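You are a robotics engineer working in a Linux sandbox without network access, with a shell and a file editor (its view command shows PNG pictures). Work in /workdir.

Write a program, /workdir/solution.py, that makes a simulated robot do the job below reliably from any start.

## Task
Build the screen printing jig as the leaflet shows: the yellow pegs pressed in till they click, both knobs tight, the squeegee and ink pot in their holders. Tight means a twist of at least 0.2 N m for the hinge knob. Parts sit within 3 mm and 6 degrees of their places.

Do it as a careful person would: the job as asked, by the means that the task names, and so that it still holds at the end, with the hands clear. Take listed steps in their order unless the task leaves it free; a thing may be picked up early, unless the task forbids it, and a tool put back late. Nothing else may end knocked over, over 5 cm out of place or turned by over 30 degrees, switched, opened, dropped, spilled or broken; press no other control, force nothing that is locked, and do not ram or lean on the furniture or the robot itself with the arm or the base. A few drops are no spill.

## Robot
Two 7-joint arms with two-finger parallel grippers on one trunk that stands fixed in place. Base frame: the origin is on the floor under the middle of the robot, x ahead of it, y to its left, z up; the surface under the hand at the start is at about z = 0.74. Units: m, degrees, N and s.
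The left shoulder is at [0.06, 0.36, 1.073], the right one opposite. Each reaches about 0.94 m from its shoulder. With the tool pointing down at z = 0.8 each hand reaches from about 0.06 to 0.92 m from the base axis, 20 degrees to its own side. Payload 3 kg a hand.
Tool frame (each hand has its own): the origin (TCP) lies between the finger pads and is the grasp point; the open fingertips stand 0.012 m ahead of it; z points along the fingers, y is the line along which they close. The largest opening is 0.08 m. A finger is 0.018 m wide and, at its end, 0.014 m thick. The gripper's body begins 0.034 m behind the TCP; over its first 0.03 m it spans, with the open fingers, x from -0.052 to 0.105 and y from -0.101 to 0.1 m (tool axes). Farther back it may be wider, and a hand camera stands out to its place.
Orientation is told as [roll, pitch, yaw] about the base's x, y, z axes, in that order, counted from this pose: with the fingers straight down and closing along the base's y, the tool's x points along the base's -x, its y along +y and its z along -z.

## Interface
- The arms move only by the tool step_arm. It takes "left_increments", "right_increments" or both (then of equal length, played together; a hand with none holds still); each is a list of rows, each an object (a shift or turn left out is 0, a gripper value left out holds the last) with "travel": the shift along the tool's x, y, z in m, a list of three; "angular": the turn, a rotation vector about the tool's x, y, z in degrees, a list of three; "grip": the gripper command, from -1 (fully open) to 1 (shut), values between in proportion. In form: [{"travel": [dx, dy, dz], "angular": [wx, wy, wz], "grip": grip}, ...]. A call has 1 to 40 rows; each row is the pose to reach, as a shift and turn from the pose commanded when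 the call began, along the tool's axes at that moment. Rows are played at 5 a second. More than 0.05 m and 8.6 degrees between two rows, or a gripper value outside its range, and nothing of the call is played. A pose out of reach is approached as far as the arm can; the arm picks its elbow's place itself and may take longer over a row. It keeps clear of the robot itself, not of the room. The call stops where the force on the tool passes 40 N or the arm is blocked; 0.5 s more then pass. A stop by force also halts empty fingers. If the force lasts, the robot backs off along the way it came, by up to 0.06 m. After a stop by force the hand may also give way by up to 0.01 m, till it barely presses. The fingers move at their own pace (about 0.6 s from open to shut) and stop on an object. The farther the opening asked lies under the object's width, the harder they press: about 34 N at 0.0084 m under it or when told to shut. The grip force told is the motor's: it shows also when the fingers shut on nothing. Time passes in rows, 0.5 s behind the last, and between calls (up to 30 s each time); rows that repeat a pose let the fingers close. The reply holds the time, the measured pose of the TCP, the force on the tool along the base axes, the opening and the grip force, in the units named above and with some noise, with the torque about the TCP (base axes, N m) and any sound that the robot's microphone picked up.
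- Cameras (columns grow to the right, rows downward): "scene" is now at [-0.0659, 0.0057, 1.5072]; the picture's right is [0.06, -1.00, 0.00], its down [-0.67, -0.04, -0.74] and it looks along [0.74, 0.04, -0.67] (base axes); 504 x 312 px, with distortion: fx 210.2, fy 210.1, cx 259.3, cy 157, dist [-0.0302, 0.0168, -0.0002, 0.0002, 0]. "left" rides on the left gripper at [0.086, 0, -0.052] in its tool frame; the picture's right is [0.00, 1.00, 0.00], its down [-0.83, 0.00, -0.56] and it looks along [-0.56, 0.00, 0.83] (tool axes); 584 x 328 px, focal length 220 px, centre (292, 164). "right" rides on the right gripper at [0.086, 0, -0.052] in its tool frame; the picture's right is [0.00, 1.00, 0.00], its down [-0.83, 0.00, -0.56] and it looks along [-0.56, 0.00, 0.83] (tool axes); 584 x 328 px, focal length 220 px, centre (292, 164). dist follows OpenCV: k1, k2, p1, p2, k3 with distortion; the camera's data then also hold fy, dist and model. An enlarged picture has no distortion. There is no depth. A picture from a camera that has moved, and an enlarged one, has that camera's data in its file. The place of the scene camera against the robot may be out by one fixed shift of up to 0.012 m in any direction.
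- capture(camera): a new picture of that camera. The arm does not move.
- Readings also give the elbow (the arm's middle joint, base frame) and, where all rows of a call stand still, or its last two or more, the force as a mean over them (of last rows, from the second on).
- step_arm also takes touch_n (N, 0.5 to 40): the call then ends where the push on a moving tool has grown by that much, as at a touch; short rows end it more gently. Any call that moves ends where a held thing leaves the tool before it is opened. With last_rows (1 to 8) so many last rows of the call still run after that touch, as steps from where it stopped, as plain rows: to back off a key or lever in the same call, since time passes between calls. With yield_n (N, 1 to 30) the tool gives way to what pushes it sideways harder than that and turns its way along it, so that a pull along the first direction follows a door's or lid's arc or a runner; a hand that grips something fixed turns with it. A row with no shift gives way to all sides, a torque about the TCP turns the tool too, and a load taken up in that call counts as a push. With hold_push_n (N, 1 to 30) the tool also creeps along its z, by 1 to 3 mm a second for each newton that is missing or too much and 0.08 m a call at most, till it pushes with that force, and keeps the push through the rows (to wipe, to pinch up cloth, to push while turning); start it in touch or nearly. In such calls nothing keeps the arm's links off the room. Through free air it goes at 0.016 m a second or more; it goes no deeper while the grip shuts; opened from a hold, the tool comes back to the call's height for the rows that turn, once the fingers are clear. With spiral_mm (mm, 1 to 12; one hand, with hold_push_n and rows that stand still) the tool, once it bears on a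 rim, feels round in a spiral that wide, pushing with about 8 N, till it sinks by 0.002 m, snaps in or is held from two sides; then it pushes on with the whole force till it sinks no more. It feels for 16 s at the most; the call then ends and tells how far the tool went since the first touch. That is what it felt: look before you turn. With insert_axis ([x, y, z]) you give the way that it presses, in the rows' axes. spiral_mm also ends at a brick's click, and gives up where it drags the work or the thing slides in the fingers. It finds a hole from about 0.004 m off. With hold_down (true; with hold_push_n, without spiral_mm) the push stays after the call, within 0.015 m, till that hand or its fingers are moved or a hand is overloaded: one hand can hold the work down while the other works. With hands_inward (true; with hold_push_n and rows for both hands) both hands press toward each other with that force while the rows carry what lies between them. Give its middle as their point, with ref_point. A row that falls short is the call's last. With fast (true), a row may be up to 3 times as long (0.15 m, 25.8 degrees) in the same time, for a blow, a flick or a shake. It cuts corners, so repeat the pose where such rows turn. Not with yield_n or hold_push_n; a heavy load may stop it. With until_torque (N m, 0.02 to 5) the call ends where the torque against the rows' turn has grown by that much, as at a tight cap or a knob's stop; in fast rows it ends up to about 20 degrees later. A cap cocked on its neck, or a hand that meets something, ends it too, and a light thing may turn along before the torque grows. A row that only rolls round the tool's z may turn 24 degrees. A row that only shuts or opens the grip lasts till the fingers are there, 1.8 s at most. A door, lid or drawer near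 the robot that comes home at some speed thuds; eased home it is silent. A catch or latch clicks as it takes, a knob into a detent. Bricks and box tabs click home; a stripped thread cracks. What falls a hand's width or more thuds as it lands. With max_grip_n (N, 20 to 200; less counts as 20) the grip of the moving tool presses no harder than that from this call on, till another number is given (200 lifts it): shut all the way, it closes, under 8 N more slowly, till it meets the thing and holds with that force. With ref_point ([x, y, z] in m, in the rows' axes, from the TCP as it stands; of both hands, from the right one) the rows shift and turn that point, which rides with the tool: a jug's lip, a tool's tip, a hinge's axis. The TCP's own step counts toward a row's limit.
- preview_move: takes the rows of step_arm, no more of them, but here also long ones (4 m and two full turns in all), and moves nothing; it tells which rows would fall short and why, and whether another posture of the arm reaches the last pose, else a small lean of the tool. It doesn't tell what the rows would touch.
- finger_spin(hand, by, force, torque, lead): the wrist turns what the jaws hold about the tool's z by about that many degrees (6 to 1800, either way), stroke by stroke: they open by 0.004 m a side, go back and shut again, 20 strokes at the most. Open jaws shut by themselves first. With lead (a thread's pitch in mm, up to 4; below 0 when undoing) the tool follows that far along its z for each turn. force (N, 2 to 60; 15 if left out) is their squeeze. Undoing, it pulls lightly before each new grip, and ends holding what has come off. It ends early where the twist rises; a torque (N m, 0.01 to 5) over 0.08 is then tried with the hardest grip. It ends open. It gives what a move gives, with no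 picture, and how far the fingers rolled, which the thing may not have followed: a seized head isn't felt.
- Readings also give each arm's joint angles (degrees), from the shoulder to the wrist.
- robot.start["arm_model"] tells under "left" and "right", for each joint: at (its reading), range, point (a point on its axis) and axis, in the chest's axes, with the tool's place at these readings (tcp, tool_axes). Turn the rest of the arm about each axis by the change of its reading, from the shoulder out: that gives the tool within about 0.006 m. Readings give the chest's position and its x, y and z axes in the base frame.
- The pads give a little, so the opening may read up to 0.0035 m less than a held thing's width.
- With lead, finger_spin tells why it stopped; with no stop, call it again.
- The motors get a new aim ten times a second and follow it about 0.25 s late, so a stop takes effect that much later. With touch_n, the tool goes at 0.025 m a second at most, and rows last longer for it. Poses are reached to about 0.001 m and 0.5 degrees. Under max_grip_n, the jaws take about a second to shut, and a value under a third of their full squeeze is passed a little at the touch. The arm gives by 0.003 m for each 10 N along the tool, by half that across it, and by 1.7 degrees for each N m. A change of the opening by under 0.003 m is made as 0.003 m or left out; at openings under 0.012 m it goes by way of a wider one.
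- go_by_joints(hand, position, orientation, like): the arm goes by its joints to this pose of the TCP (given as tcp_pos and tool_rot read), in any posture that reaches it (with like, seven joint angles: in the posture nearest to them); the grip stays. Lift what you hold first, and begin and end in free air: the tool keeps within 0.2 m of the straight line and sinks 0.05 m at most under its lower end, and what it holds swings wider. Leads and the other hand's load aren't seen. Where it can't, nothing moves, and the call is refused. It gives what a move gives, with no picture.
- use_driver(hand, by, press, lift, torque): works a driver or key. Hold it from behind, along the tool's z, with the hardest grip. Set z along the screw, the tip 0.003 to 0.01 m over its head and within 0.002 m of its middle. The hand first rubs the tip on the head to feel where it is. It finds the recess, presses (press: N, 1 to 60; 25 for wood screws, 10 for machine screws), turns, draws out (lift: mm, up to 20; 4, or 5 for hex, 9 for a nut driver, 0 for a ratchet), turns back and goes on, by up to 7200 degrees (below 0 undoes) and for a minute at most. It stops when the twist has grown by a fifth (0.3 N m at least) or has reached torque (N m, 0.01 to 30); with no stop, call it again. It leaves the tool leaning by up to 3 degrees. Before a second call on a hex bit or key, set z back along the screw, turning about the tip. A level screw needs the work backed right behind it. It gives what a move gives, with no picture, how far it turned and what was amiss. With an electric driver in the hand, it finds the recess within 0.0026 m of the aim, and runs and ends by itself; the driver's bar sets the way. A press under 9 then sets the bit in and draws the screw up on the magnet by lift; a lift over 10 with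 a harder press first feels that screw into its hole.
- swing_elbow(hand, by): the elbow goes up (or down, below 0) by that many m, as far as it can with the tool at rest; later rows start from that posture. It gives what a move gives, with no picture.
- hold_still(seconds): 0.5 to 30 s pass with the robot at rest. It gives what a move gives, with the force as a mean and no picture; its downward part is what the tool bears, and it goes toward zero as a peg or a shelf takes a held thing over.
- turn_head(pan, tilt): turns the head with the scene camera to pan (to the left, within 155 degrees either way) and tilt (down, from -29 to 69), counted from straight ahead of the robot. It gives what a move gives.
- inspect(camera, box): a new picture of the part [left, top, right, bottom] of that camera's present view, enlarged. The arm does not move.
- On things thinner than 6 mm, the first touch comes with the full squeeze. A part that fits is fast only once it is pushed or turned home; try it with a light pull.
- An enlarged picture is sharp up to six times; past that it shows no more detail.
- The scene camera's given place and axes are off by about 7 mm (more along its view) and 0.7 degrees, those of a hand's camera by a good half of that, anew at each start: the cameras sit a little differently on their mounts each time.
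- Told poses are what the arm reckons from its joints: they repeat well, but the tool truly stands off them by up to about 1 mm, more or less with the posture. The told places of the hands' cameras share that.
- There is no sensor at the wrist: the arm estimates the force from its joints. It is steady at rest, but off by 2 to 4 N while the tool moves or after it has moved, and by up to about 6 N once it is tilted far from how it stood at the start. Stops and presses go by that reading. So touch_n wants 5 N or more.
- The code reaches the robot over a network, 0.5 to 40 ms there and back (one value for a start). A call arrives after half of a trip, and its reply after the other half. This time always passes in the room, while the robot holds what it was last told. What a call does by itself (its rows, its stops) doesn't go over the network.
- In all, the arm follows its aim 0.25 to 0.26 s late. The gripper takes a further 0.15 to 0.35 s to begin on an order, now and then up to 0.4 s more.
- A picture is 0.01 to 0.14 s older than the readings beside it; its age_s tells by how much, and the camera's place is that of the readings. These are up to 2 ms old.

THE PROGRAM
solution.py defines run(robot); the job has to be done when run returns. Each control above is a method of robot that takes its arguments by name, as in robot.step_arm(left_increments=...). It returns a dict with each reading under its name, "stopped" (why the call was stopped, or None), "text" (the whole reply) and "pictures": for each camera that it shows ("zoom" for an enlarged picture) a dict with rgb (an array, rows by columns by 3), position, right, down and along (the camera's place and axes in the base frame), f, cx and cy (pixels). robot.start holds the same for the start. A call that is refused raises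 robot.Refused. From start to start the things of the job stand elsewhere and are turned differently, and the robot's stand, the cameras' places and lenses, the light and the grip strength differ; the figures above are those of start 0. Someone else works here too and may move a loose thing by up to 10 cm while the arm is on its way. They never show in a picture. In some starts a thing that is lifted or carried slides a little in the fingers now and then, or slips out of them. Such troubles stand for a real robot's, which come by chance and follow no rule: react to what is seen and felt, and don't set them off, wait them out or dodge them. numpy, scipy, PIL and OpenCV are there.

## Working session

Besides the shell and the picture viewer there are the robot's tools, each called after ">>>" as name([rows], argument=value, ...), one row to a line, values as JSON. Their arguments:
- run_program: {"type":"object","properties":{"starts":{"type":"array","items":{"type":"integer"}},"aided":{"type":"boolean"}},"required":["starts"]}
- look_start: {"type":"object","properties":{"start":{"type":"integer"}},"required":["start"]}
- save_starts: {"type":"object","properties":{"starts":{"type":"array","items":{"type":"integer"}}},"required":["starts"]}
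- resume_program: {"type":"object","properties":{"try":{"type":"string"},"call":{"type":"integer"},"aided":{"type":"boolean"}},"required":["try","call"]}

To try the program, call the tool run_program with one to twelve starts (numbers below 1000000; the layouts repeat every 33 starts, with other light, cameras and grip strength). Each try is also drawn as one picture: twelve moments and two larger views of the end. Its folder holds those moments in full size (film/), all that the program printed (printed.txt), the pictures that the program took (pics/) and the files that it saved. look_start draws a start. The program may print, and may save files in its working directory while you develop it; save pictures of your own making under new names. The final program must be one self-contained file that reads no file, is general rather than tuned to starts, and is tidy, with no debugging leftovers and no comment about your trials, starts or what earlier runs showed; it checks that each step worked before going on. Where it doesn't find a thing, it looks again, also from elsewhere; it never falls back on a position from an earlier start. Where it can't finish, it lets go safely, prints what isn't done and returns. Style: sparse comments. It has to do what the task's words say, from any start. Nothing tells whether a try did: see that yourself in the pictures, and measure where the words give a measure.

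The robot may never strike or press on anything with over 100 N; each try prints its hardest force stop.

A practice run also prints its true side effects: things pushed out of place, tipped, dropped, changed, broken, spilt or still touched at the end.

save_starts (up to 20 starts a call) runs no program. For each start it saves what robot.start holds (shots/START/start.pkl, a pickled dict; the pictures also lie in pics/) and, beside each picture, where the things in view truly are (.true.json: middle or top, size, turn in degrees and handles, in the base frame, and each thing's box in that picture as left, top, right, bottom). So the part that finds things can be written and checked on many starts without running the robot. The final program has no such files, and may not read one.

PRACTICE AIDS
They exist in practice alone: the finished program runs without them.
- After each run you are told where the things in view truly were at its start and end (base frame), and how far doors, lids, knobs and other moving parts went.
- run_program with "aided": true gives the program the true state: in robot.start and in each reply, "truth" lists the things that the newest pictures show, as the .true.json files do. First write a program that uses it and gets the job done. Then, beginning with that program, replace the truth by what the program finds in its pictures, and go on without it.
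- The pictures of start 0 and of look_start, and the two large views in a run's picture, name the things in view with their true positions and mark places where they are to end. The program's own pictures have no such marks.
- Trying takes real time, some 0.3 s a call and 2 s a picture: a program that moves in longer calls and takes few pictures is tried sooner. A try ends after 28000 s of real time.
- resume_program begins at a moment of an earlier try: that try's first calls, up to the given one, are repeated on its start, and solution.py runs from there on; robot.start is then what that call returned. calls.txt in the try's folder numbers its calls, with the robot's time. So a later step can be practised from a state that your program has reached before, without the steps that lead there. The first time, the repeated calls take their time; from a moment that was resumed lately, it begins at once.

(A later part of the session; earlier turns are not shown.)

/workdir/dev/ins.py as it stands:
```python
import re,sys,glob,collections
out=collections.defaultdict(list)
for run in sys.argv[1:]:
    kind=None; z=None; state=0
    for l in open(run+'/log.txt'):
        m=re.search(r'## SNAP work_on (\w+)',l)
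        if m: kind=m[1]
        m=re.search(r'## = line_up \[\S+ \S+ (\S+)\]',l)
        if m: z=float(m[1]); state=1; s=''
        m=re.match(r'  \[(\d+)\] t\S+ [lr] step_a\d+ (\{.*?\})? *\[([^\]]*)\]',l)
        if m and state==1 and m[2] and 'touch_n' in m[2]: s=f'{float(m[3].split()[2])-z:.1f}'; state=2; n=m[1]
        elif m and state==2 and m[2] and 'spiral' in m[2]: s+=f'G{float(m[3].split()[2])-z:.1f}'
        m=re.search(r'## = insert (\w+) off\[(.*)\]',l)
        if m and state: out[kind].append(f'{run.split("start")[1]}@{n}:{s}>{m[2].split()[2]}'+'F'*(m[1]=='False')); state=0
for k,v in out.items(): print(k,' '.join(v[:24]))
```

```bash
cd /workdir; cat src/60_job.py
```

```text
# ---------------------------------------------------------------- handling parts

class Handling(Bench):
    def placings(self, kind, seat, relief):
        places = self.base.pose @ seat.pose @ kind.likenesses
        return {arm: Access(arm, grasps_of(kind), places, relief, GAPS_TO_LEAVE, seat.drop) for arm in self.arms}

    def plan(self, thing, seat=None):
        relief = self.relief(thing)
        return plan_for(thing, self.arms, relief, seat and self.placings(thing.kind, seat, relief))

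    def grip(self, arm, kind, pose, grasp, width):
        """Shuts the fingers on a part at a pose. They square and centre it as the planned grasp has it."""
        tool = pose.inv() @ arm.pose
        closing = grasp.R[:, 1]
        tool = Pose(tool.p + closing * (closing @ (grasp.p - tool.p)), align(tool.R[:, 1], closing) @ tool.R)
        arm.set_jaws(0)
        if not -4 * MM < arm.width - width < 2.5 * MM:
            raise Setback(f"the fingers did not get the {kind.name}")
        arm.load = Load(kind, tool.inv(), arm.width)

    def pick(self, thing, plan):
        arm, kind = plan.arm, thing.kind
        tool = plan.place @ plan.grasp
        up = unit(Z - tool.R[:, 1] * tool.R[2, 1])
        top = max(thing.corners[:, 2].max() + 0.03 - tool.p[2], 0.04)
        self.travel(arm, tool.moved(top * up), self.relief(thing).opening(tool, plan.width))
        view = arm.look(thing.corners, margin=0.02)
        seen = refine([view], kind, plan.place, spread_of((1.5, 1.5, 0.3), 0.5, 2), self.things(thing))
        least, thing.tries = 0.65 * thing.score * 0.75 ** thing.tries, thing.tries + 1
        if seen.score < least or norm(seen.pose @ kind.corners - plan.place @ kind.corners).max() > 4 * MM:
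            raise Setback(f"the {kind.name} is not where it was")
        tool = seen.pose @ plan.grasp
        self.mishaps.append(tool)
        if not (arm.feel(tool.moved((top - 0.018) * up), 4 * MM) and arm.feel(tool) or norm(arm.pose.p - tool.p) < 1.5 * MM):
            raise Setback(f"something is in the way of the fingers at the {kind.name}")
        self.grip(arm, kind, seen.pose, plan.grasp, plan.width)
        arm.load.origin = tool
        self.loose.remove(thing)
        arm.rise(0.006, 0.003)
        if not arm.rise(self.lift_needed(arm)):
            raise Setback(f"the {kind.name} does not come up")
        self.mishaps.pop()

    def lift_needed(self, arm):
        points = arm.load.pose @ arm.load.kind.skin
        return max(0.015 - self.relief().clearance(stack([arm.aim]), points, 6)[0], 0.02)

    def look_at_load(self, arm):
        view = arm.look(arm.held.corners, margin=0.008)
        self.look_in_hand(arm, [view])
        return view

    def let_go(self, arm):
        """Opens a little and lifts the hand off. Returns the part as it was left."""
        thing, width = arm.held, arm.load.width + MM
        arm.load = None
        arm.set_jaws(min(self.relief().opening(arm.pose, round(width, 3)), width + 0.01))
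        self.loose.append(thing)
        arm.rise(max(thing.corners[:, 2].max() + 0.03 - arm.aim.p[2], 0.04), 0.008)
        return thing

    def hand_over(self, giver, seat):
        """Passes the load to the other hand, in a grasp that suits the seat."""
        taker, kind, relief = self.other(giver), giver.load.kind, self.relief()
        grasps = grasps_of(kind)
        self.look_at_load(giver)
        near = Beside(grasps, giver.load.pose.inv(), round(giver.load.width + MM, 3))
        for index, _ in islice(ranked(grasps, self.placings(kind, seat, relief)[taker], near), 6):
            grasp, width = grasps.poses[index], grasps.widths[index]
            meeting = self.meeting(giver, taker, giver.load.pose @ grasp, relief)
            if meeting:
                break
        else:
            raise Setback(f"the hands can't pass the {kind.name}")
        self.travel(giver, meeting)
        view = self.look_at_load(giver)
        back = Pose((0, 0, -0.045))
        try:
            self.travel_beside(taker, giver.held.pose @ grasp @ back, min(width + 0.01, WIDE_OPEN))
            giver.check_load()
            hands = [Thing(part, arm.pose) for arm in self.arms for part in (fingers(round(arm.width, 4)), BODY)]
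            self.look_in_hand(giver, [view, taker.look(giver.held.corners, margin=0.01)], hands)
            pose = giver.held.pose
            if not taker.feel(pose @ grasp, 3 * MM) and norm(taker.pose.p - (pose @ grasp).p) > 2 * MM:
                raise Setback(f"the hands met over the {kind.name}")
            self.grip(taker, kind, pose, grasp, width)
        except Setback:
            self.withdraw(taker, width)
            raise
        width, giver.load = giver.load.width, None
        self.withdraw(giver, width)
        taker.check_load()
        return taker

    def withdraw(self, arm, width):
        """Opens a hand and takes it away from the other."""
        arm.set_jaws(width + 0.01)
        arm.move(arm.aim @ Pose((0, 0, -0.03)), step=0.006)
        arm.move(arm.aim @ Pose((0, 0, -0.06)))
        self.park(arm)

    def travel_beside(self, arm, target, opening):
        """Brings a hand to a pose near the other hand, from its own side."""
        self.travel(arm, target.moved((0, 0.08 * arm.sign, 0.04)), opening, alone=False)
        if not arm.move(target, step=0.02):
            raise Setback(f"the {arm.side} arm was stopped on its way")

    def meeting(self, giver, taker, between, relief):
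        """A pose of the giving hand at which the other can take up its pose relative to it."""
        a, b = Z, between.R[:, 2]
        across = unit(a - b) * -giver.sign
        up = unit(np.cross(np.cross(across, 1e-3 * X - a - b), across))
        frame = np.array([np.cross(across, up), across, up])
        turns = [turn(Z, yaw) @ turn(X, pitch) @ turn(Y, roll) @ frame
                 for yaw in (0, -20, 20) for pitch in (0, -8, 8) for roll in range(-180, 180, 20)]
        middle = np.mean([tray.pose.p for tray in self.trays.values()], axis=0)
        tools = Pose(np.tile([min(middle[0] - 0.07, 0.68), 0, self.table], (len(turns), 1)), turns)
        points = np.vstack([BODY_POINTS, between @ BODY_POINTS, giver.load.pose @ giver.load.kind.skin])
        tools = tools.moved(np.outer(np.maximum(0.03 - relief.clearance(tools, points, 12), 0.09), Z))
        cost = giver.effort(tools, 100) + taker.effort(tools @ between, 100)
        return next((tools[k] for k in np.argsort(cost)[:3] if np.isfinite(cost[k]) and giver.can_reach(tools[k])), None)

    def poses_to_leave(self, arm, places, relief, drop=0.0):
        """The tool's poses that put its load at the places, and their costs."""
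        tools = places @ arm.load.pose.inv()
        cost = arm.effort(tools, 52)
        fit = np.isfinite(cost)
        cost[fit] += relief.crowding(tools[fit], round(arm.load.width + MM, 3), GAPS_TO_LEAVE, drop)
        return tools, cost

    def free_places(self, arm, relief, count, shun):
        """Some different places on the trays where the hand can lay its load, with their costs."""
        kind, level = arm.load.kind, self.table + TRAY_HEIGHT
        spots = np.vstack([tray.pose @ lattice((-0.135, -0.12, 0), (0.11, 0.12, 0), 0.025) for tray in self.trays.values()])
        turns = [turn(Z, yaw) @ lie @ turn(Z, spin) for yaw in range(0, 360, 20) for lie in kind.lies
                 for spin in (0, 90, 180, 270) if spin % (kind.period or 90) == 0 and (spin == 0 or abs(lie[2, 2]) < 0.5)]
        turns = [R for R in turns if (R @ arm.load.pose.R[2])[2] < -0.6]
        places = stack([Pose(spot - R @ kind.middle - ((kind.corners - kind.middle) @ R[2]).min() * Z, R)
                        for spot in spots[relief.height(spots, 12) < level + MM] for R in turns] or [arm.held.pose])
        places = places[np.isfinite(arm.effort(places @ arm.load.pose.inv(), 52))]
        places = places[relief.clearance(places, kind.skin, 6) > -MM]
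        places = places[relief.height(places @ kind.corners[::3]).min(1) > level - MM]
        tools = places @ arm.load.pose.inv()
        cost = (arm.effort(tools, 52) + 4 * norm(tools.p - arm.aim.p) + 6 * np.abs(places.p[:, 1])
                + sum(relief.clearance(places, kind.skin, margin) < -MM for margin in (14, 24)))
        if shun:
            cost += 20 * ramp(norm(places @ kind.middle[None] - shun.middle)[:, 0], kind.radius + 0.12, 0)
        options = []
        for k in np.argsort(cost):
            if len(options) < count and not any(
                    norm(places.p[k] - place.p) < 0.12 and norm(rotvec(places.R[k].T @ place.R)) < 50 for _, place in options):
                if np.isfinite(self.poses_to_leave(arm, places[k:k + 1], relief, 1.5 * MM)[1][0]):
                    options.append((cost[k], places[k]))
        return options

    def set_down(self, arm, seat=None, shun=None):
        """Lays the load on a free place on a tray; if a seat is given, one from which it can be taken there."""
        kind, relief = arm.load.kind, self.relief()
        options = self.free_places(arm, relief, 12 if seat else 1, shun)
        if not options and arm.load.origin:
            options = [(0, arm.load.origin @ arm.load.pose)]
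        if not options:
            raise Setback(f"there is no room to set the {kind.name} down")
        if seat:
            placings = self.placings(kind, seat, relief)
            options = [(0.3 * cost + prospect(Thing(kind, place), self.arms, relief, placings), place) for cost, place in options]
        place = min(options, key=lambda option: option[0])[1]
        self.travel(arm, (place @ arm.load.pose.inv()).raised(0.03))
        with suppress(Setback):
            self.look_at_load(arm)
        self.lay(arm, place @ arm.load.pose.inv())

    def lay(self, arm, tool):
        if arm.feel(tool.raised(0.005), 3 * MM):
            arm.feel(tool.raised(-0.003), 0.7 * MM, 5)
        self.let_go(arm)

    def pushers(self, thing, way, opening):
        """Tool poses with the fingertips just behind a thing, for pushing it a level way without wedging it down."""
        points = thing.pose @ thing.kind.skin
        ahead = points[np.abs((points - thing.middle) @ np.cross(Z, way)) < opening / 2 + 0.015]
        rear, low = (ahead @ way).min(), points[:, 2].min() + 2.5 * MM
        top = ahead[ahead @ way < rear + 4 * MM, 2].max()
        spot = thing.middle + way * (rear - thing.middle @ way - 0.017)
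        axes = [tool_axes(heading(way) + yaw, (0, lean)) for yaw in (0, 180) for lean in range(-20, 21, 5)]
        tools = stack([Pose(spot - FINGER_LENGTH * R[:, 2] - 0.012 * way * max(R[:, 2] @ -way, 0), R)
                       for R in axes if 0.018 * (R[:, 2] @ way) < max(top - low - MM, MM)])
        return tools.moved(np.outer(low - (tools @ finger_points(opening, 0))[:, :, 2].min(1), Z))

    def push(self, arm, tool, stroke, opening, force=20):
        """Sets the fingertips down at a pose, and moves them by a level stroke. Returns how far they went."""
        self.travel(arm, tool.raised(0.05), opening)
        if not arm.feel(tool, 3 * MM):
            raise Setback("something is in the way of the fingers")
        arm.feel(tool.moved(stroke), 4 * MM, force)
        moved = arm.pose.p - tool.p
        arm.move(arm.aim.moved(-0.008 * unit(stroke)), step=0.004)
        arm.rise(0.05)
        return moved

    def roll(self, arm, tool, stroke):
        """Rolls a round part under the shut fingertips."""
        self.travel(arm, tool.raised(0.04), 0)
        if arm.feel(tool.raised(0.006), 3 * MM) and not arm.feel(tool.raised(-0.004), 0.6 * MM, 5):
            arm.move(arm.aim.raised(-MM), arm.aim.moved(stroke - MM * Z), step=2 * MM)
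        arm.rise(0.004, MM)
        arm.rise(0.05)

    def shoves(self, thing, placings):
        """Ways to push or roll a part elsewhere: cost, deed and the part's expected shift."""
        relief, whole, kind = self.relief(thing), self.relief(), thing.kind
        opening = round(float(np.clip(kind.radius - 0.02, 0, 0.05)), 3)

        def options(deed, tools, stroke, shift, opening, *arguments):
            places = thing.pose.moved(np.outer(np.linspace(0.3, 1, 6), shift))
            places = Pose(places.p, [places.R] * 6)
            if relief.clearance(places, kind.skin, 0).min() > -3 * MM and relief.height(places[-1] @ kind.middle, 0) > self.table + MM:
                cost = whole.crowding(tools.raised(MM), opening, (0,))
                cost += np.mean([relief.crowding(tools.moved(share * stroke), opening, (0,)) for share in np.linspace(0.2, 1, 5)], 0)
                arm = min(self.arms, key=lambda arm: (cost + arm.effort(tools)).min())
                cost += arm.effort(tools)
                if np.isfinite(cost.min()):
                    yield (cost.min() + prospect(Thing(kind, places[-1]), self.arms, relief, placings),
                           partial(deed, arm, tools[cost.argmin()], stroke, *arguments), shift)

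        for way in turn(Z, heading(thing.pose.R[:, 0 if kind.period else 2]) + np.arange(0, 360, 45)) @ X:
            for length in (0.025, 0.055):
                yield from options(self.push, self.pushers(thing, way, opening), way * (length + 0.008), way * length, opening, opening)
        if kind.period == 0 and abs(thing.pose.R[2, 2]) < 0.3:
            top = np.r_[(thing.pose @ kind.core.mean(0))[:2], thing.corners[:, 2].max() + FINGER_LENGTH]
            for way in np.outer((1, -1), unit(np.cross(Z, thing.pose.R[:, 2]))):
                tools = stack([Pose(top - 0.007 * way, tool_axes(heading(way) + yaw)) for yaw in (-90, 90)])
                yield from options(self.roll, tools, 0.028 * way, 0.014 * way, 0)


# ---------------------------------------------------------------- the job

class Job(Handling):
    def line_up(self, arm, seat):
        """From just above the seat, the tool's pose that has the load in it."""
        kind = arm.load.kind
        for _ in range(3):
            tools, cost = self.poses_to_leave(arm, self.base.pose @ seat.pose @ kind.likenesses, self.relief(), seat.drop + MM)
            if np.isinf(cost.min()):
                return None
            cost += norm(rotvec(arm.aim.R.T @ tools.R)) / 400
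            self.travel(arm, tools[cost.argmin()].raised(seat.entry + 0.018))
            views = [arm.look(np.vstack([arm.held.corners, self.base.pose @ seat.pose @ kind.corners]), margin=0.008),
                     arm.look(self.base.corners)]
            self.look_in_hand(arm, views[:1])
            self.follow_base(views, [arm.held])
            tools = self.base.pose @ seat.pose @ kind.likenesses @ arm.load.pose.inv()
            tool = tools[norm(rotvec(arm.aim.R.T @ tools.R)).argmin()]
            if norm((tool.p - arm.aim.p)[:2]) < 0.008 and norm(rotvec(arm.aim.R.T @ tool.R)) < 5:
                return tool
        return None

    def insert(self, arm, seat, tool):
        """Lowers the load into its seat. Returns whether it is far enough in to be let go."""
        def left():
            return arm.pose.p[2] - tool.p[2]

        room = self.relief().headroom(stack([tool]), round(arm.load.width + MM, 3), GAPS_TO_LEAVE[0])[0]
< truncated lines 267-321 >
..., or else one from another side, shows a part in its seat."""
        kind = thing.kind
        views = [arm.look(self.place_of(thing, seat) @ kind.corners, margin=0.025), arm.look(self.base.corners)]
        self.follow_base(views)
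        place = self.place_of(thing, seat).raised(-sunk)
        if self.shown_at(views[:1], kind, place, self.jig(seat)):
            return True
        views = [self.view_from(arm, place @ kind.middle, kind.radius + 0.04, 0.17 + kind.radius * 0.7, side_on, 25)
                 for side_on in (-50, 50)]
        return self.shown_at(views, kind, place, self.jig(seat))

    def press_home(self, thing, seat):
        """Presses on a part's top with shut fingers. Returns the arm."""
        kind, place = thing.kind, self.place_of(thing, seat)
        above = kind.skin[norm(kind.skin[:, :2]) < 0.012]
        spot = place @ (above[:, 2].max() * Z)
        tools = stack([Pose(spot - FINGER_LENGTH * R[:, 2], R)
                       for yaw in range(0, 360, 15) for lean in (0, 10, 20) for R in [tool_axes(yaw, (0, lean))]])
        crowding = self.relief(thing).crowding(tools.raised(2 * MM), 0, (0,))
        cost, arm = min(((arm.effort(tools) + crowding, arm) for arm in self.arms), key=lambda option: option[0].min())
        if np.isinf(cost.min()):
            raise Setback(f"the {kind.name} can't be pressed home")
        tool = tools[cost.argmin()]
        self.travel(arm, tool.raised(seat.entry + 0.02), 0)
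        if not arm.feel(tool.raised(-2 * MM), 1.5 * MM, 6):
            self.clicked |= arm.press(FIRM_PUSH if kind in PUSH_FITS else LIGHT_PUSH) or arm.pose.p[2] < tool.p[2] + 0.5 * MM
        arm.rise(0.04)
        arm.set_jaws(WIDE_OPEN)
        return arm

    def secure(self, arm, thing, seat):
        """Counts a part as mounted once it is home, pressing it there if need be."""
        kind = thing.kind
        if kind is PEG and not self.clicked or not self.sits(arm, thing, seat):
            arm = self.press_home(thing, seat)
            if kind is PEG and not self.clicked or not self.sits(arm, thing, seat):
                raise Setback(f"the {kind.name} is not home in its seat")
        self.mount(thing, seat)

    def mount(self, thing, seat):
        self.loose.remove(thing)
        self.mounted[seat] = thing.kind, self.base.pose.inv() @ self.place_of(thing, seat)

    def deliver(self, arm, seat, route):
        if route == "hand over":
            arm = self.hand_over(arm, seat)
        if route == "set down":
            self.set_down(arm, seat)
        elif not self.seat(arm, seat):
            self.set_down(arm, seat)
            self.look_at_base(arm)

    def unload(self, arm):
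        """Puts down what a hand still holds."""
        for _ in range(2):
            if arm.holding:
                with suppress(*TROUBLES):
                    arm.rise(self.lift_needed(arm))
                    self.set_down(arm)
        if arm.holding:
            with suppress(Setback):
                arm.feel(arm.aim.raised(self.table - arm.held.corners[:, 2].min()))
                self.let_go(arm)

    def recover(self):
        """Empties the hands and lifts them clear."""
        for arm in self.arms:
            arm.aim = arm.pose
        for arm in self.arms:
            self.unload(arm)
            if arm.load:
                self.last_seen[arm.load.kind], arm.load = arm.held.middle, None
            if arm.aim.p[2] < self.table + 0.12:
                arm.set_jaws(max(arm.width + 0.008, 0.02))
                arm.rise(0.05, 0.008)
        if self.trays:
            with suppress(*TROUBLES):
                self.look_at_base(self.nearer(self.base.pose.p))

    def persist(self, action, *arguments, tries=8):
        """Repeats an action after setbacks."""
        for left in range(tries, 0, -1):
            try:
                return action(*arguments)
            except TROUBLES as trouble:
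                print(f"Setback: {trouble}.")
                self.recover()
                if left == 1:
                    raise

    def free_seats(self, kind):
        return [seat for seat in STEPS[kind] if seat not in self.mounted]

    def next_pair(self, kind):
        """A loose part of the kind and a free seat for it."""
        def distance(thing, seat):
            return norm(self.base.pose @ seat.pose.p - self.nearer(thing.middle).shoulder)

        seats = self.free_seats(kind)
        if self.missing(kind) and (kind in self.last_seen or not any(thing.kind is kind for thing in self.loose)):
            self.search(kind, self.last_seen.pop(kind, None))
        things = sorted((thing for thing in self.loose if thing.kind is kind), key=lambda thing: not self.over_base(thing))
        if kind is PEG:
            return min(things, key=lambda thing: min(self.plan(thing, seats[0]).cost, 99) - 99 * self.over_base(thing)), seats[0]
        order = min((seats, seats[::-1]), key=lambda order: sum(distance(*pair) ** 4 for pair in zip(things, order)))
        return things[0], order[0]

    def over_base(self, thing, shift=0.0):
        """Whether a thing lies on the base, or in its way if that is slid nearer by a shift."""
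        return any((np.abs(self.base.pose.inv() @ (thing.middle + d * X))[:2] < (0.125, 0.12)).all() for d in np.linspace(0, shift, 3))

    def seat_under(self, thing):
        """The free seat that a part is in, or on its way into."""
        for seat in self.free_seats(thing.kind):
            error = self.place_of(thing, seat).inv() @ thing.pose
            if norm(error.p[:2]) < 2.5 * MM and error.p[2] < seat.entry - MM and norm(rotvec(error.R)[:2]) < 15:
                return seat
        return None

    def confirm(self, thing):
        seen = self.examine(thing)
        if not seen:
            self.last_seen[thing.kind] = thing.middle
            raise Setback(f"the {thing.kind.name} has gone from its place")
        return seen

    def mount_one(self, kind):
        thing, seat = self.next_pair(kind)
        thing = self.confirm(thing)
        entered = self.seat_under(thing)
        if entered and kind is KNOB:
            return self.mount(thing, entered)
        if entered and (kind is PEG or entered not in self.pressed):
            self.pressed.add(entered)
            self.clicked = False
            return self.secure(self.nearer(thing.middle), thing, entered)
        self.pressed.clear()
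        plan = self.plan(thing, seat)
        if not plan.route:
            return self.make_room(thing, seat)
        self.pick(thing, plan)
        self.deliver(plan.arm, seat, plan.route)

    def put_aside(self, thing, shun):
        """Takes a part out of another thing's way."""
        thing = self.confirm(thing)
        plan = self.plan(thing)
        if not plan.route:
            return self.make_room(thing, None)
        self.pick(thing, plan)
        self.set_down(plan.arm, None, shun)

    def make_room(self, thing, seat):
        """Helps a part that can't be grasped, by moving it or a neighbour."""
        placings = seat and self.placings(thing.kind, seat, self.relief(thing))
        options = list(self.shoves(thing, placings))
        for other in self.loose:
            if other is not thing and norm(other.middle - thing.middle) < other.kind.radius + 0.12:
                cost = prospect(thing, self.arms, self.relief(thing, other), placings)
                if cost < 30:
                    options.append((cost + 0.5 * self.plan(other).cost, partial(self.put_aside, other, thing), np.zeros(3)))
        cost, deed, shift = min(options, key=lambda option: option[0], default=(np.inf, None, None))
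        if np.isinf(cost):
            raise Setback(f"the {thing.kind.name} can't be grasped")
        deed()
        thing.pose = thing.pose.moved(shift)

    def knob_stretch(self, base):
        return max(min(arm.stretch(Pose(base @ seat.pose.p + 0.01 * Z, DOWN)) for arm in self.arms) for seat in STEPS[KNOB])

    def draw_base_near(self, overhang):
        """Pulls the base by a pin till upright hands reach both knobs, or it stands out so far over the table's edge."""
        edge = np.median([self.home.p[0] + 0.01, *(tray.pose.p[0] for tray in self.trays.values())]) - TRAY_TO_EDGE
        pulls = np.arange(0, max(self.base.corners[:, 0].min() - edge + overhang, MM), 2 * MM)
        pull = next((pull for pull in pulls if self.knob_stretch(self.base.pose.moved(-pull * X)) < 0.69), pulls[-1])
        for _ in range(6):
            for thing in [thing for thing in self.loose if self.over_base(thing, pull)][:1]:
                self.put_aside(thing, self.base)
        if pull < 0.012:
            return
        tools = stack([Pose(pin - R @ (FINGER_LENGTH * Z) + (MM + 0.009 * np.sin(np.radians(abs(lean)))) * Z, R)
                       for pin in self.base.pose @ PINS for yaw in (-90, 90) for lean in range(-20, 21, 5)
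                       for R in [tool_axes(yaw, (0, lean))]])
        arm, relief = self.nearer(self.base.pose.p), self.relief()
        cost = (arm.effort(tools) + relief.crowding(tools.raised(0.5 * MM), 0.014, (3 * MM,))
                + 40 * np.abs(tools.p[:, 1] - self.base.pose.p[1]) + 4 * tools.p[:, 0])
        if np.isinf(cost.min()):
            raise Setback("the base's pin is out of reach")
        grasp = self.base.pose.inv() @ tools[cost.argmin()]
        self.travel(arm, (self.base.pose @ grasp).raised(0.05), relief.opening(tools[cost.argmin()].raised(MM), 0.014))
        self.follow_base([arm.look(self.base.corners)])
        if arm.feel((self.base.pose @ grasp).raised(0.012), 4 * MM):
            arm.feel(self.base.pose @ grasp, MM)
        opening, start, before = arm.width, arm.pose.p, self.base.pose.p[0]
        arm.set_jaws(0)
        if abs(arm.width - 0.0075) < 0.003:
            arm.move(arm.aim.moved(-pull * X), step=0.004)
        self.base.pose = self.base.pose.moved((arm.pose.p - start) * (1, 1, 0))
        arm.set_jaws(opening)
        arm.rise(0.05)
        self.look_at_base(arm)
        if before - self.base.pose.p[0] < pull - 0.01:
            raise Setback("the base did not come along")

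    def put_base_back(self):
        """Pushes the base back to where it stood, by its near edge."""
        stroke = (self.home.p - self.base.pose.p) * (1, 1, 0)
        if norm(stroke) < 0.02:
            return
        way, arm = unit(stroke), self.nearer(self.base.pose.p)
        tools = self.pushers(self.base, way, WIDE_OPEN)
        cost = (arm.effort(tools) + self.relief().crowding(tools, WIDE_OPEN, (0,))
                + self.relief(self.base).crowding(tools.moved(0.008 * way), WIDE_OPEN, (0,)))
        if np.isinf(cost.min()):
            raise Setback("there is no room to push the base back")
        moved = self.push(arm, tools[cost.argmin()], stroke + 0.01 * way, WIDE_OPEN, 35)
        self.base.pose = self.base.pose.moved(max(moved @ way - 0.008, 0) * way)
        self.look_at_base(arm)
        if norm(self.home.p - self.base.pose.p) > 0.02:
            raise Setback("the base is not back in its place")

    def tighten(self, seat):
        """Runs a knob down its post till it is tight."""
        grip = self.mounted[seat][1].p + 0.0215 * Z
        arm = self.nearer(self.base.pose @ grip)
        self.travel(arm, arm.upright_at(self.base.pose @ grip).raised(0.04), 0.04)
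        self.follow_base([arm.look(self.base.corners)])
        if not arm.feel(arm.upright_at(self.base.pose @ grip)):
            raise Setback("the fingers don't get round the knob")
        for _ in range(4):
            reply = self.link.call("finger_spin", hand=arm.side, by=1080, lead=1, torque=KNOB_TORQUE)
            arm.aim = arm.pose
            slipped_at = re.search(r"at about ([\d.]+) N m", reply["text"])
            tight = "torque asked" in reply["text"] or bool(slipped_at) and float(slipped_at[1]) > 0.8 * KNOB_TORQUE
            if tight:
                break
        arm.set_jaws(0.04)
        arm.rise(0.04)
        knob = Thing(KNOB, self.base.pose @ seat.pose)
        if not self.sits(arm, knob, seat, KNOB_TRAVEL):
            self.unmount(seat)
            raise Setback("the knob has not run down its post")
        self.mounted[seat] = KNOB, seat.pose.raised(-KNOB_TRAVEL)
        if not tight:
            raise Setback("the knob is not tight")
        self.tight.add(seat)

    def unmount(self, seat):
        """Counts a part as loose again."""
        kind, pose = self.mounted.pop(seat)
        self.loose.append(Thing(kind, self.base.pose @ pose))

    def check(self):
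        """Looks the jig over for parts that have come out of their holders."""
        arm = self.nearer(self.base.pose.p)
        self.look_at_base(arm)
        for seat, (kind, pose) in list(self.mounted.items()):
            if kind in (POT, SQUEEGEE) and not self.sits(arm, Thing(kind, self.base.pose @ pose), seat):
                self.unmount(seat)

    def prepare(self):
        def from_changing_sides(action, *arguments):
            swings = iter((0, 30, -30, 15, -15, 45, -45, 0))
            self.persist(lambda: action(*arguments, next(swings)))

        from_changing_sides(self.find_base)
        self.home = self.base.pose
        for arm in self.arms[::-1]:
            from_changing_sides(self.stock_up, arm)
        self.persist(self.draw_base_near, 0)

    def work_on(self, kind):
        """Does the next thing that a step of the leaflet needs."""
        for seat in STEPS[KNOB]:
            if seat in self.mounted and seat not in self.tight:
                return self.tighten(seat)
        return self.mount_one(kind)

    def undone(self, kind):
        return sum(seat not in (self.tight if kind is KNOB else self.mounted) for seat in STEPS[kind])

    def step(self, kind):
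        if kind is PLATEN and self.undone(kind) and self.knob_stretch(self.base.pose) > 0.697:
            self.persist(self.draw_base_near, SAFE_OVERHANG)
        for _ in range(8 * len(STEPS[kind])):
            if self.undone(kind):
                self.persist(self.work_on, kind)
        if self.undone(kind):
            raise Setback(f"the {kind.name} does not get into its seat")

    def build(self):
        if not self.trays:
            self.prepare()
        for _ in range(2):
            if any(map(self.undone, STEPS)):
                for kind in STEPS:
                    self.step(kind)
                self.persist(self.put_base_back)
                self.persist(self.check)

    def leave(self):
        for arm in self.arms:
            with suppress(*TROUBLES):
                self.unload(arm)
                self.park(arm)
        undone = [f"{self.undone(kind)} {kind.name}" for kind in STEPS if self.undone(kind)]
        print("Not done: " + ", ".join(undone) + "." if undone else "The jig is built.")


def run(robot):
    job = Job(robot)
    try:
        job.build()
    except TROUBLES as trouble:
        print(f"Stopped: {trouble}.")
    job.leave()
```

```bash
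cd /workdir; sed -n '/^  \[51[4-9]\]/p;/^  \[52[0-9]\]/p;/^  \[53[0-5]\]/p' runs/019_start42/log.txt | cut -c1-420; grep -a 'finger_spin' runs/019_start42/calls.txt | cut -c1-600 | head; for d in runs/019_start* runs/018_start*; do echo $d $(grep -a 'fingers rolled' $d/log.txt | sed -E 's/.*fingers rolled: ([0-9.]+).*strokes: ([0-9]+)(.*)/\1(\2)\3/; s/ \| stopped: the twist at the wrist rose to the torque asked for/ T;/' | cut -c1-200); done
```

```text
  [514] t907(1.2) r step_a4  [756.8 -16.7 859.6] [-0.2 -0.1 71.4] F [-1.4  0.   0.2] T [-0.07 -0.16  0.19] w40.6 g0 q30,57,-6,61,5,62,-47 
  [515] inspect right (0.3)
  [516] t912(3.9) r step_a22 {'touch_n': 7} [757.4 -16.3 818.6] [-0.2 -0.1 71.4] F [-2.2 -0.2  2.8] T [ 0.09 -0.23  0.36] w40.6 g0 q29,62,-5,60,5,59,-47 
  [517] t980(153.8) r finger0 {'by': 1080, 'lead': 1, 'torque': 0.35} [755.9 -16.4 816.9] [  0.   -0.1 -88.8] F [-0.6  1.  -1.2] T [-0.08  0.02  0.02] w41.0 g0 q35,63,-15,59,16,60,109 fingers rolled: 1060.0 | strokes: 7
  [518] t1043(157.4) r finger0 {'by': 1080, 'lead': 1, 'torque': 0.35} [756.1 -16.5 815.6] [ -0.7  -0.1 -78.4] F [-1.9  0.4 -1.3] T [-0.16 -0.25  0.27] w41.0 g0 q33,63,-12,58,12,61,100 fingers rolled: 890.0 | strokes: 6
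  [519] t1122(200.3) r finger0 {'by': 1080, 'lead': 1, 'torque': 0.35} [756.4 -17.1 815.3] [ -0.2   0.2 -46.7] F [-0.8  1.4 -0.5] T [-0.25  0.02  0.11] w40.6 g0 q30,62,-6,59,7,60,70 fingers rolled: 688.0 | strokes: 8
  [520] t1191(150.4) r finger0 {'by': 1080, 'lead': 1, 'torque': 0.35} [755.6 -16.4 815.2] [  0.    0.9 -76.4] F [-0.3  0.1 -1.2] T [-0.15  0.04 -0.04] w41.7 g0 q32,62,-11,60,12,59,98 fingers rolled: 930.0 | strokes: 6
  [521] t1192(0.8) r step_a1  [755.6 -16.4 815.2] [  0.    0.9 -76.4] F [-0.3  0.1 -1.1] T [-0.15  0.04 -0.03] w41.7 g0 q32,62,-11,60,12,59,98 
  [522] t1194(1.1) r step_a5  [755.6 -16.4 854.9] [  0.    0.9 -76.4] F [-0.5  0.9 -1.8] T [-0.24 -0.05  0.  ] w41.7 g0 q33,58,-11,61,12,62,98 
  [523] inspect right (0.4)
  [524] inspect right (0.4)
  [525] t1195(0.9) r step_a1  [755.6 -16.4 854.9] [  0.    0.9 -76.4] F [-0.7  1.  -1.9] T [-0.24 -0.07  0.01] w49.9 g0 q33,58,-11,61,12,62,98 
  [526] t1197(1.6) r step_a8  [755.4 -16.6 904.7] [  0.    0.9 -76.4] F [-0.6  0.6 -3.1] T [-0.1  -0.29 -0.14] w49.9 g0 q33,54,-11,61,11,66,98 
  [527] t1202(3.9) r step_a23  [ 659.2 -109.4  959.1] [-0.2  7.7 83.4] F [-0.6  0.4 -1.2] T [0.01 0.12 0.09] w80.0 g0 q14,26,12,98,-14,60,-51 
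  [528] inspect right (0.4)
  [529] t1204(1.7) r step_a6  [756.4 -16.7 853. ] [ 0.   0.2 71. ] F [-1.5 -0.6 -0.7] T [-0.11 -0.11  0.24] w39.8 g0 q20,59,11,60,-11,62,-40 
  [530] inspect right (0.5)
  [531] t1209(3.5) r step_a22 {'touch_n': 7} [756.1 -16.3 813.3] [ 0.   0.1 71.1] F [-1.3  0.7  1.2] T [-0.08 -0.13  0.12] w39.8 g0 q20,62,10,59,-11,59,-40 
  [532] t1275(171.2) r finger0 {'by': 1080, 'lead': 1, 'torque': 0.35} [754.9 -16.2 813.4] [  0.   -0.6 176.7] F [-1.1 -0.4 -1.7] T [-0.01 -0.09  0.18] w42.1 g0 q11,65,26,58,-27,62,-140 fingers rolled: 609.0 | strokes: 8 | stopped: the twist at the wrist rose to the torque asked for
  [533] t1276(1.2) r step_a1  [754.9 -16.2 813.4] [  0.   -0.6 176.7] F [-1.  -0.3 -1.7] T [-0.02 -0.09  0.17] w39.0 g0 q11,65,26,58,-27,62,-140 
  [534] t1278(1.2) r step_a5  [754.7 -16.2 853.3] [  0.   -0.6 176.7] F [-1.8  0.6 -2.1] T [-0.03 -0.16 -0.06] w39.0 g0 q11,62,27,59,-26,65,-140 
  [535] inspect right (0.3)
517 979.7 s finger_spin
518 1043.4 s finger_spin
519 1122.2 s finger_spin
520 1191.3 s finger_spin
532 1275.2 s finger_spin
560 1384.2 s finger_spin
561 1448.0 s finger_spin
562 1507.4 s finger_spin
runs/019_start33 1060.0(7) 900.0(6) 241.0(4) T; 1060.0(7) 890.0(6) 527.0(5) T;
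runs/019_start38 1060.0(7) 900.0(6) 209.0(4) T; 1060.0(7) 900.0(6) 227.0(4) T;
runs/019_start42 1060.0(7) 890.0(6) 688.0(8) 930.0(6) 609.0(8) T; 1060.0(7) 900.0(6) 430.0(6) T;
runs/019_start47 1060.0(7) 890.0(6) 587.0(6) T; 1060.0(7) 900.0(6) 720.0(8) 387.0(7) T;
runs/019_start48 1060.0(7) 900.0(6) 269.0(7) T; 1060.0(7) 890.0(6) 261.0(4) T;
runs/019_start49 1050.0(7) 900.0(6) 209.0(5) T; 1060.0(7) 900.0(6) 261.0(4) T;
runs/019_start50 1060.0(7) 890.0(6) 209.0(5) T; 1060.0(7) 900.0(6) 184.0(4) T;
runs/018_start14 1060.0(7) 890.0(6) 483.0(7) T; 1060.0(7) 900.0(6) 331.0(9) T;
runs/018_start15 1060.0(7) 900.0(6) 327.0(4) T; 1060.0(7) 890.0(6) 329.0(6) T;
runs/018_start16 1050.0(7) 900.0(6) 209.0(5) T; 1060.0(7) 900.0(6) 209.0(5) T;
runs/018_start17 1060.0(7) 890.0(6) 235.0(4) T; 1060.0(7) 900.0(6) 245.0(4) | stopped: it turns too hard, or the strokes slip, at about 0.33 N m 790.0(5) 376.0(5) T;
runs/018_start18 1060.0(7) 890.0(6) 246.0(5) T; 1060.0(7) 900.0(6) 209.0(4) T;
runs/018_start19 1060.0(7) 900.0(6) 429.0(6) T; 1060.0(7) 900.0(6) 210.0(4) T;
runs/018_start41 1050.0(7) 900.0(6) 469.0(5) T; 1060.0(7) 900.0(6) 237.0(4) T;
```

```bash
cd /workdir; sed -n 262,325p src/60_job.py; cat dev/trace.py
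```

```text
        """Lowers the load into its seat. Returns whether it is far enough in to be let go."""
        def left():
            return arm.pose.p[2] - tool.p[2]

        room = self.relief().headroom(stack([tool]), round(arm.load.width + MM, 3), GAPS_TO_LEAVE[0])[0]
        end = -np.clip(room, -seat.drop - MM, 2 * MM)
        if arm.load.kind is SQUEEGEE:
            return self.dip(arm, tool, seat.entry, end)
        arm.move(tool.raised(seat.entry + 0.007), step=0.004)
        arm.feel(tool.raised(end), MM, 6)
        if left() > seat.entry - 1.4 * MM:
            self.clicked = arm.grope()
        if left() > seat.entry - 1.2 * MM:
            return False
        if arm.load.kind in PUSH_FITS:
            self.clicked = self.clicked or arm.press(min(FIRM_PUSH, 0.8 * arm.read("finger_force")), tool.p[2] - 3 * MM)
        elif left() > max(end, 0) + 1.5 * MM:
            arm.press(LIGHT_PUSH, tool.p[2] + end, 4 * MM)
        return True

    def dip(self, arm, tool, rim, end):
        """Leads the blade into its slot by one corner, and draws that to the slot's end so that the other can't catch."""
        def tilted(way, tilt, height, ahead=0.0, aside=0.0):
            across = np.cross(Z, way)
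            return tool.turned(turn(across, tilt), blade.p + 0.035 * way).moved(height * Z + ahead * way + aside * across)

        blade, inside = tool @ arm.load.pose, rim - 5 * MM
        way = min((blade.R[:, 0], -blade.R[:, 0]), key=lambda way: arm.effort(tilted(way, 8, rim), 60))
        for aside in (0, 1.2 * MM, -1.2 * MM):
            arm.move(tilted(way, 8, rim + 6 * MM, -2.5 * MM, aside), step=0.004)
            if arm.feel(tilted(way, 8, inside, -2.5 * MM, aside), MM, 6):
                arm.move(*(tilted(way, tilt, inside, ahead * MM, aside) for tilt, ahead in ((8, 2), (0, 2), (0, 0))), step=MM)
                arm.feel(tilted(way, 0, end, 0, aside), MM, 8)
                return arm.pose.p[2] < tool.p[2] + end + 4 * MM
        return False

    def seat(self, arm, seat):
        """Puts the load in its seat. Returns False if this grasp does not allow that."""
        self.clicked = False
        for _ in range(3):
            tool = self.line_up(arm, seat)
            if not tool:
                return False
            if self.insert(arm, seat, tool):
                self.secure(arm, self.let_go(arm), seat)
                return True
            arm.rise(tool.p[2] + seat.entry + 0.018 - arm.aim.p[2], 0.004)
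        return False

    def place_of(self, thing, seat):
        places = self.base.pose @ seat.pose @ thing.kind.likenesses
        return places[norm(rotvec(thing.pose.R.T @ places.R)).argmin()]

    def shown_at(self, views, kind, place, others):
        """Whether the views show a part at a place."""
        seen = refine(views, kind, place, spread_of((0.7, 0.7, 2), 1.5, 1.5), others)
        return seen.score > 0.4 and norm(seen.middle - place @ kind.middle) < 2.2 * MM and angle(seen.pose.R[:, 2], Z) < 5

    def sits(self, arm, thing, seat, sunk=0.0):
        """Whether a new look, or else one from another side, shows a part in its seat."""
        kind = thing.kind
        views = [arm.look(self.place_of(thing, seat) @ kind.corners, margin=0.025), arm.look(self.base.corners)]
        self.follow_base(views)
        place = self.place_of(thing, seat).raised(-sunk)


# ---- dev tracing
import os as _os, pickle as _pk, time as _time, resource as _res
cv2.setNumThreads(1)
_ev=open('ev.txt','w'); _os.makedirs('ov',exist_ok=True); _os.makedirs('st',exist_ok=True)
_J=[None]; _depth=[0]; _last=[None]
_NAMES={'screen bumper':BUMPER,'register peg':PEG,'hinge shim':SHIM,'keeper plate':KEEPER,'hinge block':BLOCK,'tag platen':PLATEN,'hinge knob':KNOB,'sealed ink pot':POT,'tag screen':SCREEN,'tag squeegee':SQUEEGEE,'printing jig base':BASE}
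def _n(): return _J[0].link.robot.n if _J[0] else 0
def EV(*x):
    t=_J[0].link.state['time_s'] if _J[0] else 0
    print(f'{_n()} t{t:.0f}'+' '*_depth[0],*x,file=_ev,flush=True); LOG('##',*x)
def _v(v,k=1,d=1): return '['+' '.join(f'{x*k:.{d}f}' for x in v)+']'
def _err(t):
    T=_J[0].link.robot.truth if _J[0] else None
    c=[x for x in (T or []) if _NAMES.get(x['name']) is t.kind]
    if not c: return ''
    m=t.middle
    if t.kind is BASE: m=t.pose.p+(0,0,0.016)
    e=min([(m-x['centre']) for x in c],key=norm)
    return ' e'+_v(e,1000) if norm(e)<0.03 else ''
def _d(x):
    if isinstance(x,Arm): return x.side[0].upper()
    if isinstance(x,Kind): return x.name
    if isinstance(x,Thing): return f'{x.kind.name}{_v(x.middle,1000)} y{heading(x.pose.R[:,0 if x.pose.R[2,2]>.7 or x.kind.period else 2]):.1f} t{angle(x.pose.R[:,2],Z):.1f} s{x.score:.2f}'+_err(x)
    if isinstance(x,Seat): return 'seat'+_v(x.pose.p,1000,0)
    if isinstance(x,Plan):
        if not x.route: return 'NOPLAN'
        T=x.place@x.grasp
        return f'{_d(x.arm)} {x.route} c{x.cost:.1f} w{x.width*1000:.0f} tilt{angle(T.R[:,2],-Z):.0f} at{_v(x.grasp.p,1000,0)} z{_v(x.grasp.R[:,2])}'
    if isinstance(x,Pose): return f'{_v(x.p,1000)} yaw{tool_yaw(x.R):.0f} tilt{angle(x.R[:,2],-Z):.0f}'
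    if isinstance(x,View): return ''
    if isinstance(x,(list,tuple)): return ' '.join(_d(y) for y in x)
    if isinstance(x,np.ndarray): return _v(x,1000,0) if x.ndim==1 else ''
    if isinstance(x,float): return f'{x:.3f}'
    return '' if x is None else str(x)[:60]
def _overlay(name,views,things,crop=None):
    ims=[]
    for v in views:
        s=1.5 if v.size[0]<700 else 0.8
        im=cv2.resize(v.rgb,None,fx=s,fy=s,interpolation=cv2.INTER_CUBIC)
        for t in things:
            S=Sighting(v,t.kind,t.pose)
            for q in v.project(t.pose@S.points): cv2.circle(im,(int((q[0]+.5)*s*16-8),int((q[1]+.5)*s*16-8)),12,(255,0,255),-1,cv2.LINE_AA,4)
        ims.append(im)
    w=max(i.shape[1] for i in ims)
    cv2.imwrite(f'ov/{_n():04d}_{name}.jpg',np.vstack([np.pad(i,((0,0),(0,w-i.shape[1]),(0,0))) for i in ims])[...,::-1],[cv2.IMWRITE_JPEG_QUALITY,85])
_refine=refine
def refine(views,*a,**k):
    t=_refine(views,*a,**k); _last[0]=(views,t); return t
def _wrap(cls,name,after=None,quiet=False):
    f=getattr(cls,name,None)
    if f is None: return
    def g(self,*a,**k):
        if isinstance(self,Bench): _J[0]=self
        if not quiet: EV('>',name,_d(self) if isinstance(self,Arm) else '',_d(a))
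        _depth[0]+=1; t0=_time.process_time()
        try: r=f(self,*a,**k)
        except TROUBLES as e:
            _depth[0]-=1
            if not getattr(e,'seen',0):
                e.seen=1; LOG(_tb.format_exc()*(not isinstance(e,Setback))); EV('!',name,e,_d(_last[0][1]) if _last[0] else '')
                if _last[0]: _overlay('fail_'+name,_last[0][0],[_last[0][1]])
            raise
        finally: pass
        _depth[0]-=1; dt=_time.process_time()-t0
        note=after(self,a,r) if after else None
        if note is not None or quiet: EV('=',name,note if note is not None else _d(r),f'cpu{dt:.0f}'*(dt>3))
        return r
    setattr(cls,name,g)
def _fit(tag):
    def h(self,a,r):
        views,t=_last[0]; _overlay(tag,views,[t]); return _d(t)
    return h
def _hand(self,a,r):
    L=a[0].load; r=rate(a[1],L.kind,a[0].held.pose,*a[2:])
    if r.score: _overlay('hand',a[1],[r])
    return (_d(r) if r.score else 'hidden')+' in '+_v(L.pose.p,1000)+_v(rotvec(L.pose.R))
def _base(self,a,r):
    t=rate(a[0],BASE,self.base.pose,self.jig()[1:]+self.loose+list(*a[1:])); _overlay('base',a[0],[t]); return _d(t)
def _stock(self,a,r): return '\n      '+'\n      '.join(_d(t) for t in self.loose if self.side_of(t)==a[0].side)
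def _exam(self,a,r):
    if r: _overlay('exam',_last[0][0],[r])
    return _d(r)
def _cal(self,a,r): return _d(self.base)+' '+' '.join(_v(x.lens_error.p,1000)+_v(rotvec(x.lens_error.R),1,2) for x in self.arms)
def _ret(self,a,r): return _d(r)
_ALL={k:v for k,v in globals().items() if isinstance(v,Kind)}; _ALL.update({'T'+k:v for k,v in TRAYS.items()})
_ALL.update({f'S{k.name}{i}':s for k,ss in STEPS.items() for i,s in enumerate(ss)})
class _P(_pk.Pickler):
    def persistent_id(s,o):
        if isinstance(o,Link): return 'LINK'
        if isinstance(o,(Kind,Seat)): return next(k for k,v in _ALL.items() if v is o)
    def reducer_override(s,o):
        return NotImplemented
def _plain(o):
    if isinstance(o,Link): return ('@','LINK')
    if isinstance(o,(Kind,Seat)): return ('@',next(k for k,v in _ALL.items() if v is o))
    if isinstance(o,(Pose,Thing,Load,Arm)): return ('#',type(o).__name__,{k:_plain(v) for k,v in o.__dict__.items()})
    if isinstance(o,dict): return ('D',[(_plain(k),_plain(v)) for k,v in o.items()])
    if isinstance(o,(list,tuple,set)): return ('L',type(o).__name__,[_plain(v) for v in o])
    return ('=',o)
def _rich(o,link):
    if o[0]=='@': return link if o[1]=='LINK' else _ALL[o[1]]
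    if o[0]=='#':
        x=object.__new__(globals()[o[1]]); x.__dict__.update({k:_rich(v,link) for k,v in o[2].items()}); return x
    if o[0]=='D': return {_rich(k,link):_rich(v,link) for k,v in o[1]}
    if o[0]=='L': return {'list':list,'tuple':tuple,'set':set}[o[1]](_rich(v,link) for v in o[2])
    return o[1]
def _snap(job):
    _pk.dump((_plain(job.__dict__),{k:v for k,v in job.link.state.items() if k not in('pictures','truth')}),open(f'st/{_n()}.pkl','wb'))
def _restore(robot,path):
    job=object.__new__(Job); link=Link(robot); d,state=_pk.load(open(path,'rb')); link.state={**state,**link.state}
    job.__dict__.update(_rich(d,link)); _J[0]=job; robot.n=int(_os.path.basename(path)[:-4]); return job
def _snapping(name):
    f=getattr(Job,name,None)
    if f is None: return
    def g(self,*a,**k):
        _J[0]=self; _snap(self); EV('SNAP',name,_d(a),f'mem{_res.getrusage(0).ru_maxrss//1024}'); return f(self,*a,**k)
    setattr(Job,name,g)
for _name,_after,_q in (('find_base',_cal,0),('feel_base',_ret,1),('stock_up',_stock,0),('examine',_exam,1),('search',None,0),('follow_base',_base,1),
        ('look_in_hand',_hand,1),('pick',None,0),('grip',lambda s,a,r:f'w{a[0].width*1000:.1f} '+_d(_last[0][1]),1),('hand_over',None,0),('set_down',None,0),('line_up',_ret,1),
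        ('insert',lambda s,a,r:f'{r} off'+_v(a[0].pose.p-a[2].p,1000),1),('sits',lambda s,a,r:f'{r} '+_fit('sits')(s,a,r),1),('recover',None,0),('make_room',None,0),('roll',None,0),('push',None,0),('put_aside',None,0),('tighten',None,0),('meeting',_ret,1),
        ('draw_base_near',None,0),('put_base_back',None,0),('press_home',None,0),('check',None,0)):
    _wrap(Job,_name,_after,_q)
_wrap(Arm,'press',lambda s,a,r:_d(a)+' '+_d(r),1)
_wrap(Arm,'grope',lambda s,a,r:_d(r),1)
for _name in ('work_on','draw_base_near','put_base_back'): _snapping(_name)
_wrap(Job,'prepare',None,0)
```

```bash
cd /workdir; grep -an '!' runs/019_start48/ev.txt runs/018_start17/ev.txt | cut -c1-220; python3 dev/ins.py runs/019_start* | tail -40
```

```text
runs/019_start48/ev.txt:62:171 t324 ! hand_over the peg slipped out peg[780.0 -125.9 755.5] y149.7 t90.2 s0.63
runs/019_start48/ev.txt:217:567 t1162  ! follow_base the base is not where it was base[667.8 50.5 773.3] y3.0 t0.0 s0.17
runs/018_start17/ev.txt:209:531 t1310 ! tighten the knob is not tight knob[778.0 -236.1 800.4] y0.4 t0.4 s0.86
runs/018_start17/ev.txt:290:745 t1698  ! follow_base the base is not where it was base[680.1 -152.8 773.4] y0.6 t0.0 s0.00
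peg 33@103:6.4>0.1 33@169:7.1>0.7 33@232:4.1>-0.6 38@101:6.3>0.6 38@164:6.5>3.5 38@250:9.1G4.0>1.1 42@112:5.6>0.7 42@174:6.2>0.2 42@236:6.8>0.7 47@97:7.2>0.5 47@144:8.3G1.9>0.0 47@197:5.6>-0.8 48@122:6.7>0.8 48@222:4.7>0.7 48@282:6.3>1.1 49@159:5.2>0.6 49@220:7.4>4.0 49@318:5.7>0.5 50@111:7.2>1.1 50@158:7.0>0.4 50@221:9.0G4.8>0.8
bumper 33@260:0.4>-0.0 38@310:7.0>6.9 42@266:5.1>-0.2 47@228:7.4>-0.7 48@309:5.9>-1.2 49@347:2.7>0.4 50@251:5.6>0.2
platen 33@290:0.1>0.1 38@366:-0.3>-0.3 42@316:-0.3>-0.3 47@261:5.6>-0.3 48@345:0.0>0.0 49@386:-0.1>-0.1 50@284:-0.2>-0.2
shim 33@315:15.4>-0.3 33@337:15.5>-0.1 38@391:15.3>-0.1 38@413:15.6>-0.4 42@341:47.6G0.0>0.0 42@364:16.5>-0.0 47@293:15.4>0.6 47@316:27.0>-0.1 48@370:15.1>0.5 48@392:14.8>0.0 49@411:14.8>-0.7 49@433:14.8>-0.6 50@341:15.9>-0.1 50@367:15.1>0.4
block 33@363:6.7>-0.3 33@402:8.5>-0.3 38@439:7.3>2.9 38@466:7.5>0.1 42@390:7.4>-0.1 42@412:7.4>0.4 47@352:6.2>0.0 47@374:6.5>0.0 48@418:8.4>-0.1 48@440:8.1>0.0 49@459:8.0>-0.3 49@482:7.5>-0.1 50@392:8.2>0.2 50@415:7.2>0.0
screen 33@428:0.6>0.6 38@492:0.8>0.8 42@438:0.1>0.1 47@400:0.8>0.8 48@466:0.1>0.1 49@508:-0.6>-0.6 50@441:0.5>0.5
keeper 33@452:0.0>0.0 33@474:-0.3>-0.3 38@516:-0.4>-0.4 38@564:-0.2>-0.2 42@463:-0.7>-0.7 42@484:-0.6>-0.6 47@424:-0.3>-0.3 47@446:0.1>0.1 48@490:-0.2>-0.2 48@512:-0.4>-0.4 49@532:0.0>0.0 49@553:-0.4>-0.4 50@466:-0.4>-0.4 50@488:-0.3>-0.3
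knob 33@499:0.2>0.2 33@531:5.4G0.1>0.1 38@589:0.0>0.0 38@621:-0.3>-0.3 42@509:-0.5>-0.5 42@552:-0.2>-0.2 47@471:5.0G-1.3>-1.3 47@503:-0.3>-0.3 48@537:-0.9>-0.9 48@597:-0.5>-0.5 49@578:-0.2>-0.2 49@609:-0.4>-0.4 50@513:-0.3>-0.3 50@543:0.1>0.1
ink 33@567:-0.4>-0.4 38@656:0.3>0.3 42@587:1.3>1.3 47@539:0.2>0.2 48@632:1.4>1.4 49@644:0.0>0.0 50@577:0.4>0.4
squeegee 33@603:24.1>24.0F 33@614:19.3>0.2 38@678:19.8>-0.2 42@608:21.5>0.4 47@560:19.5>0.1 48@653:16.9>0.2 49@664:19.1>-0.9 50@597:24.3>-0.0
```

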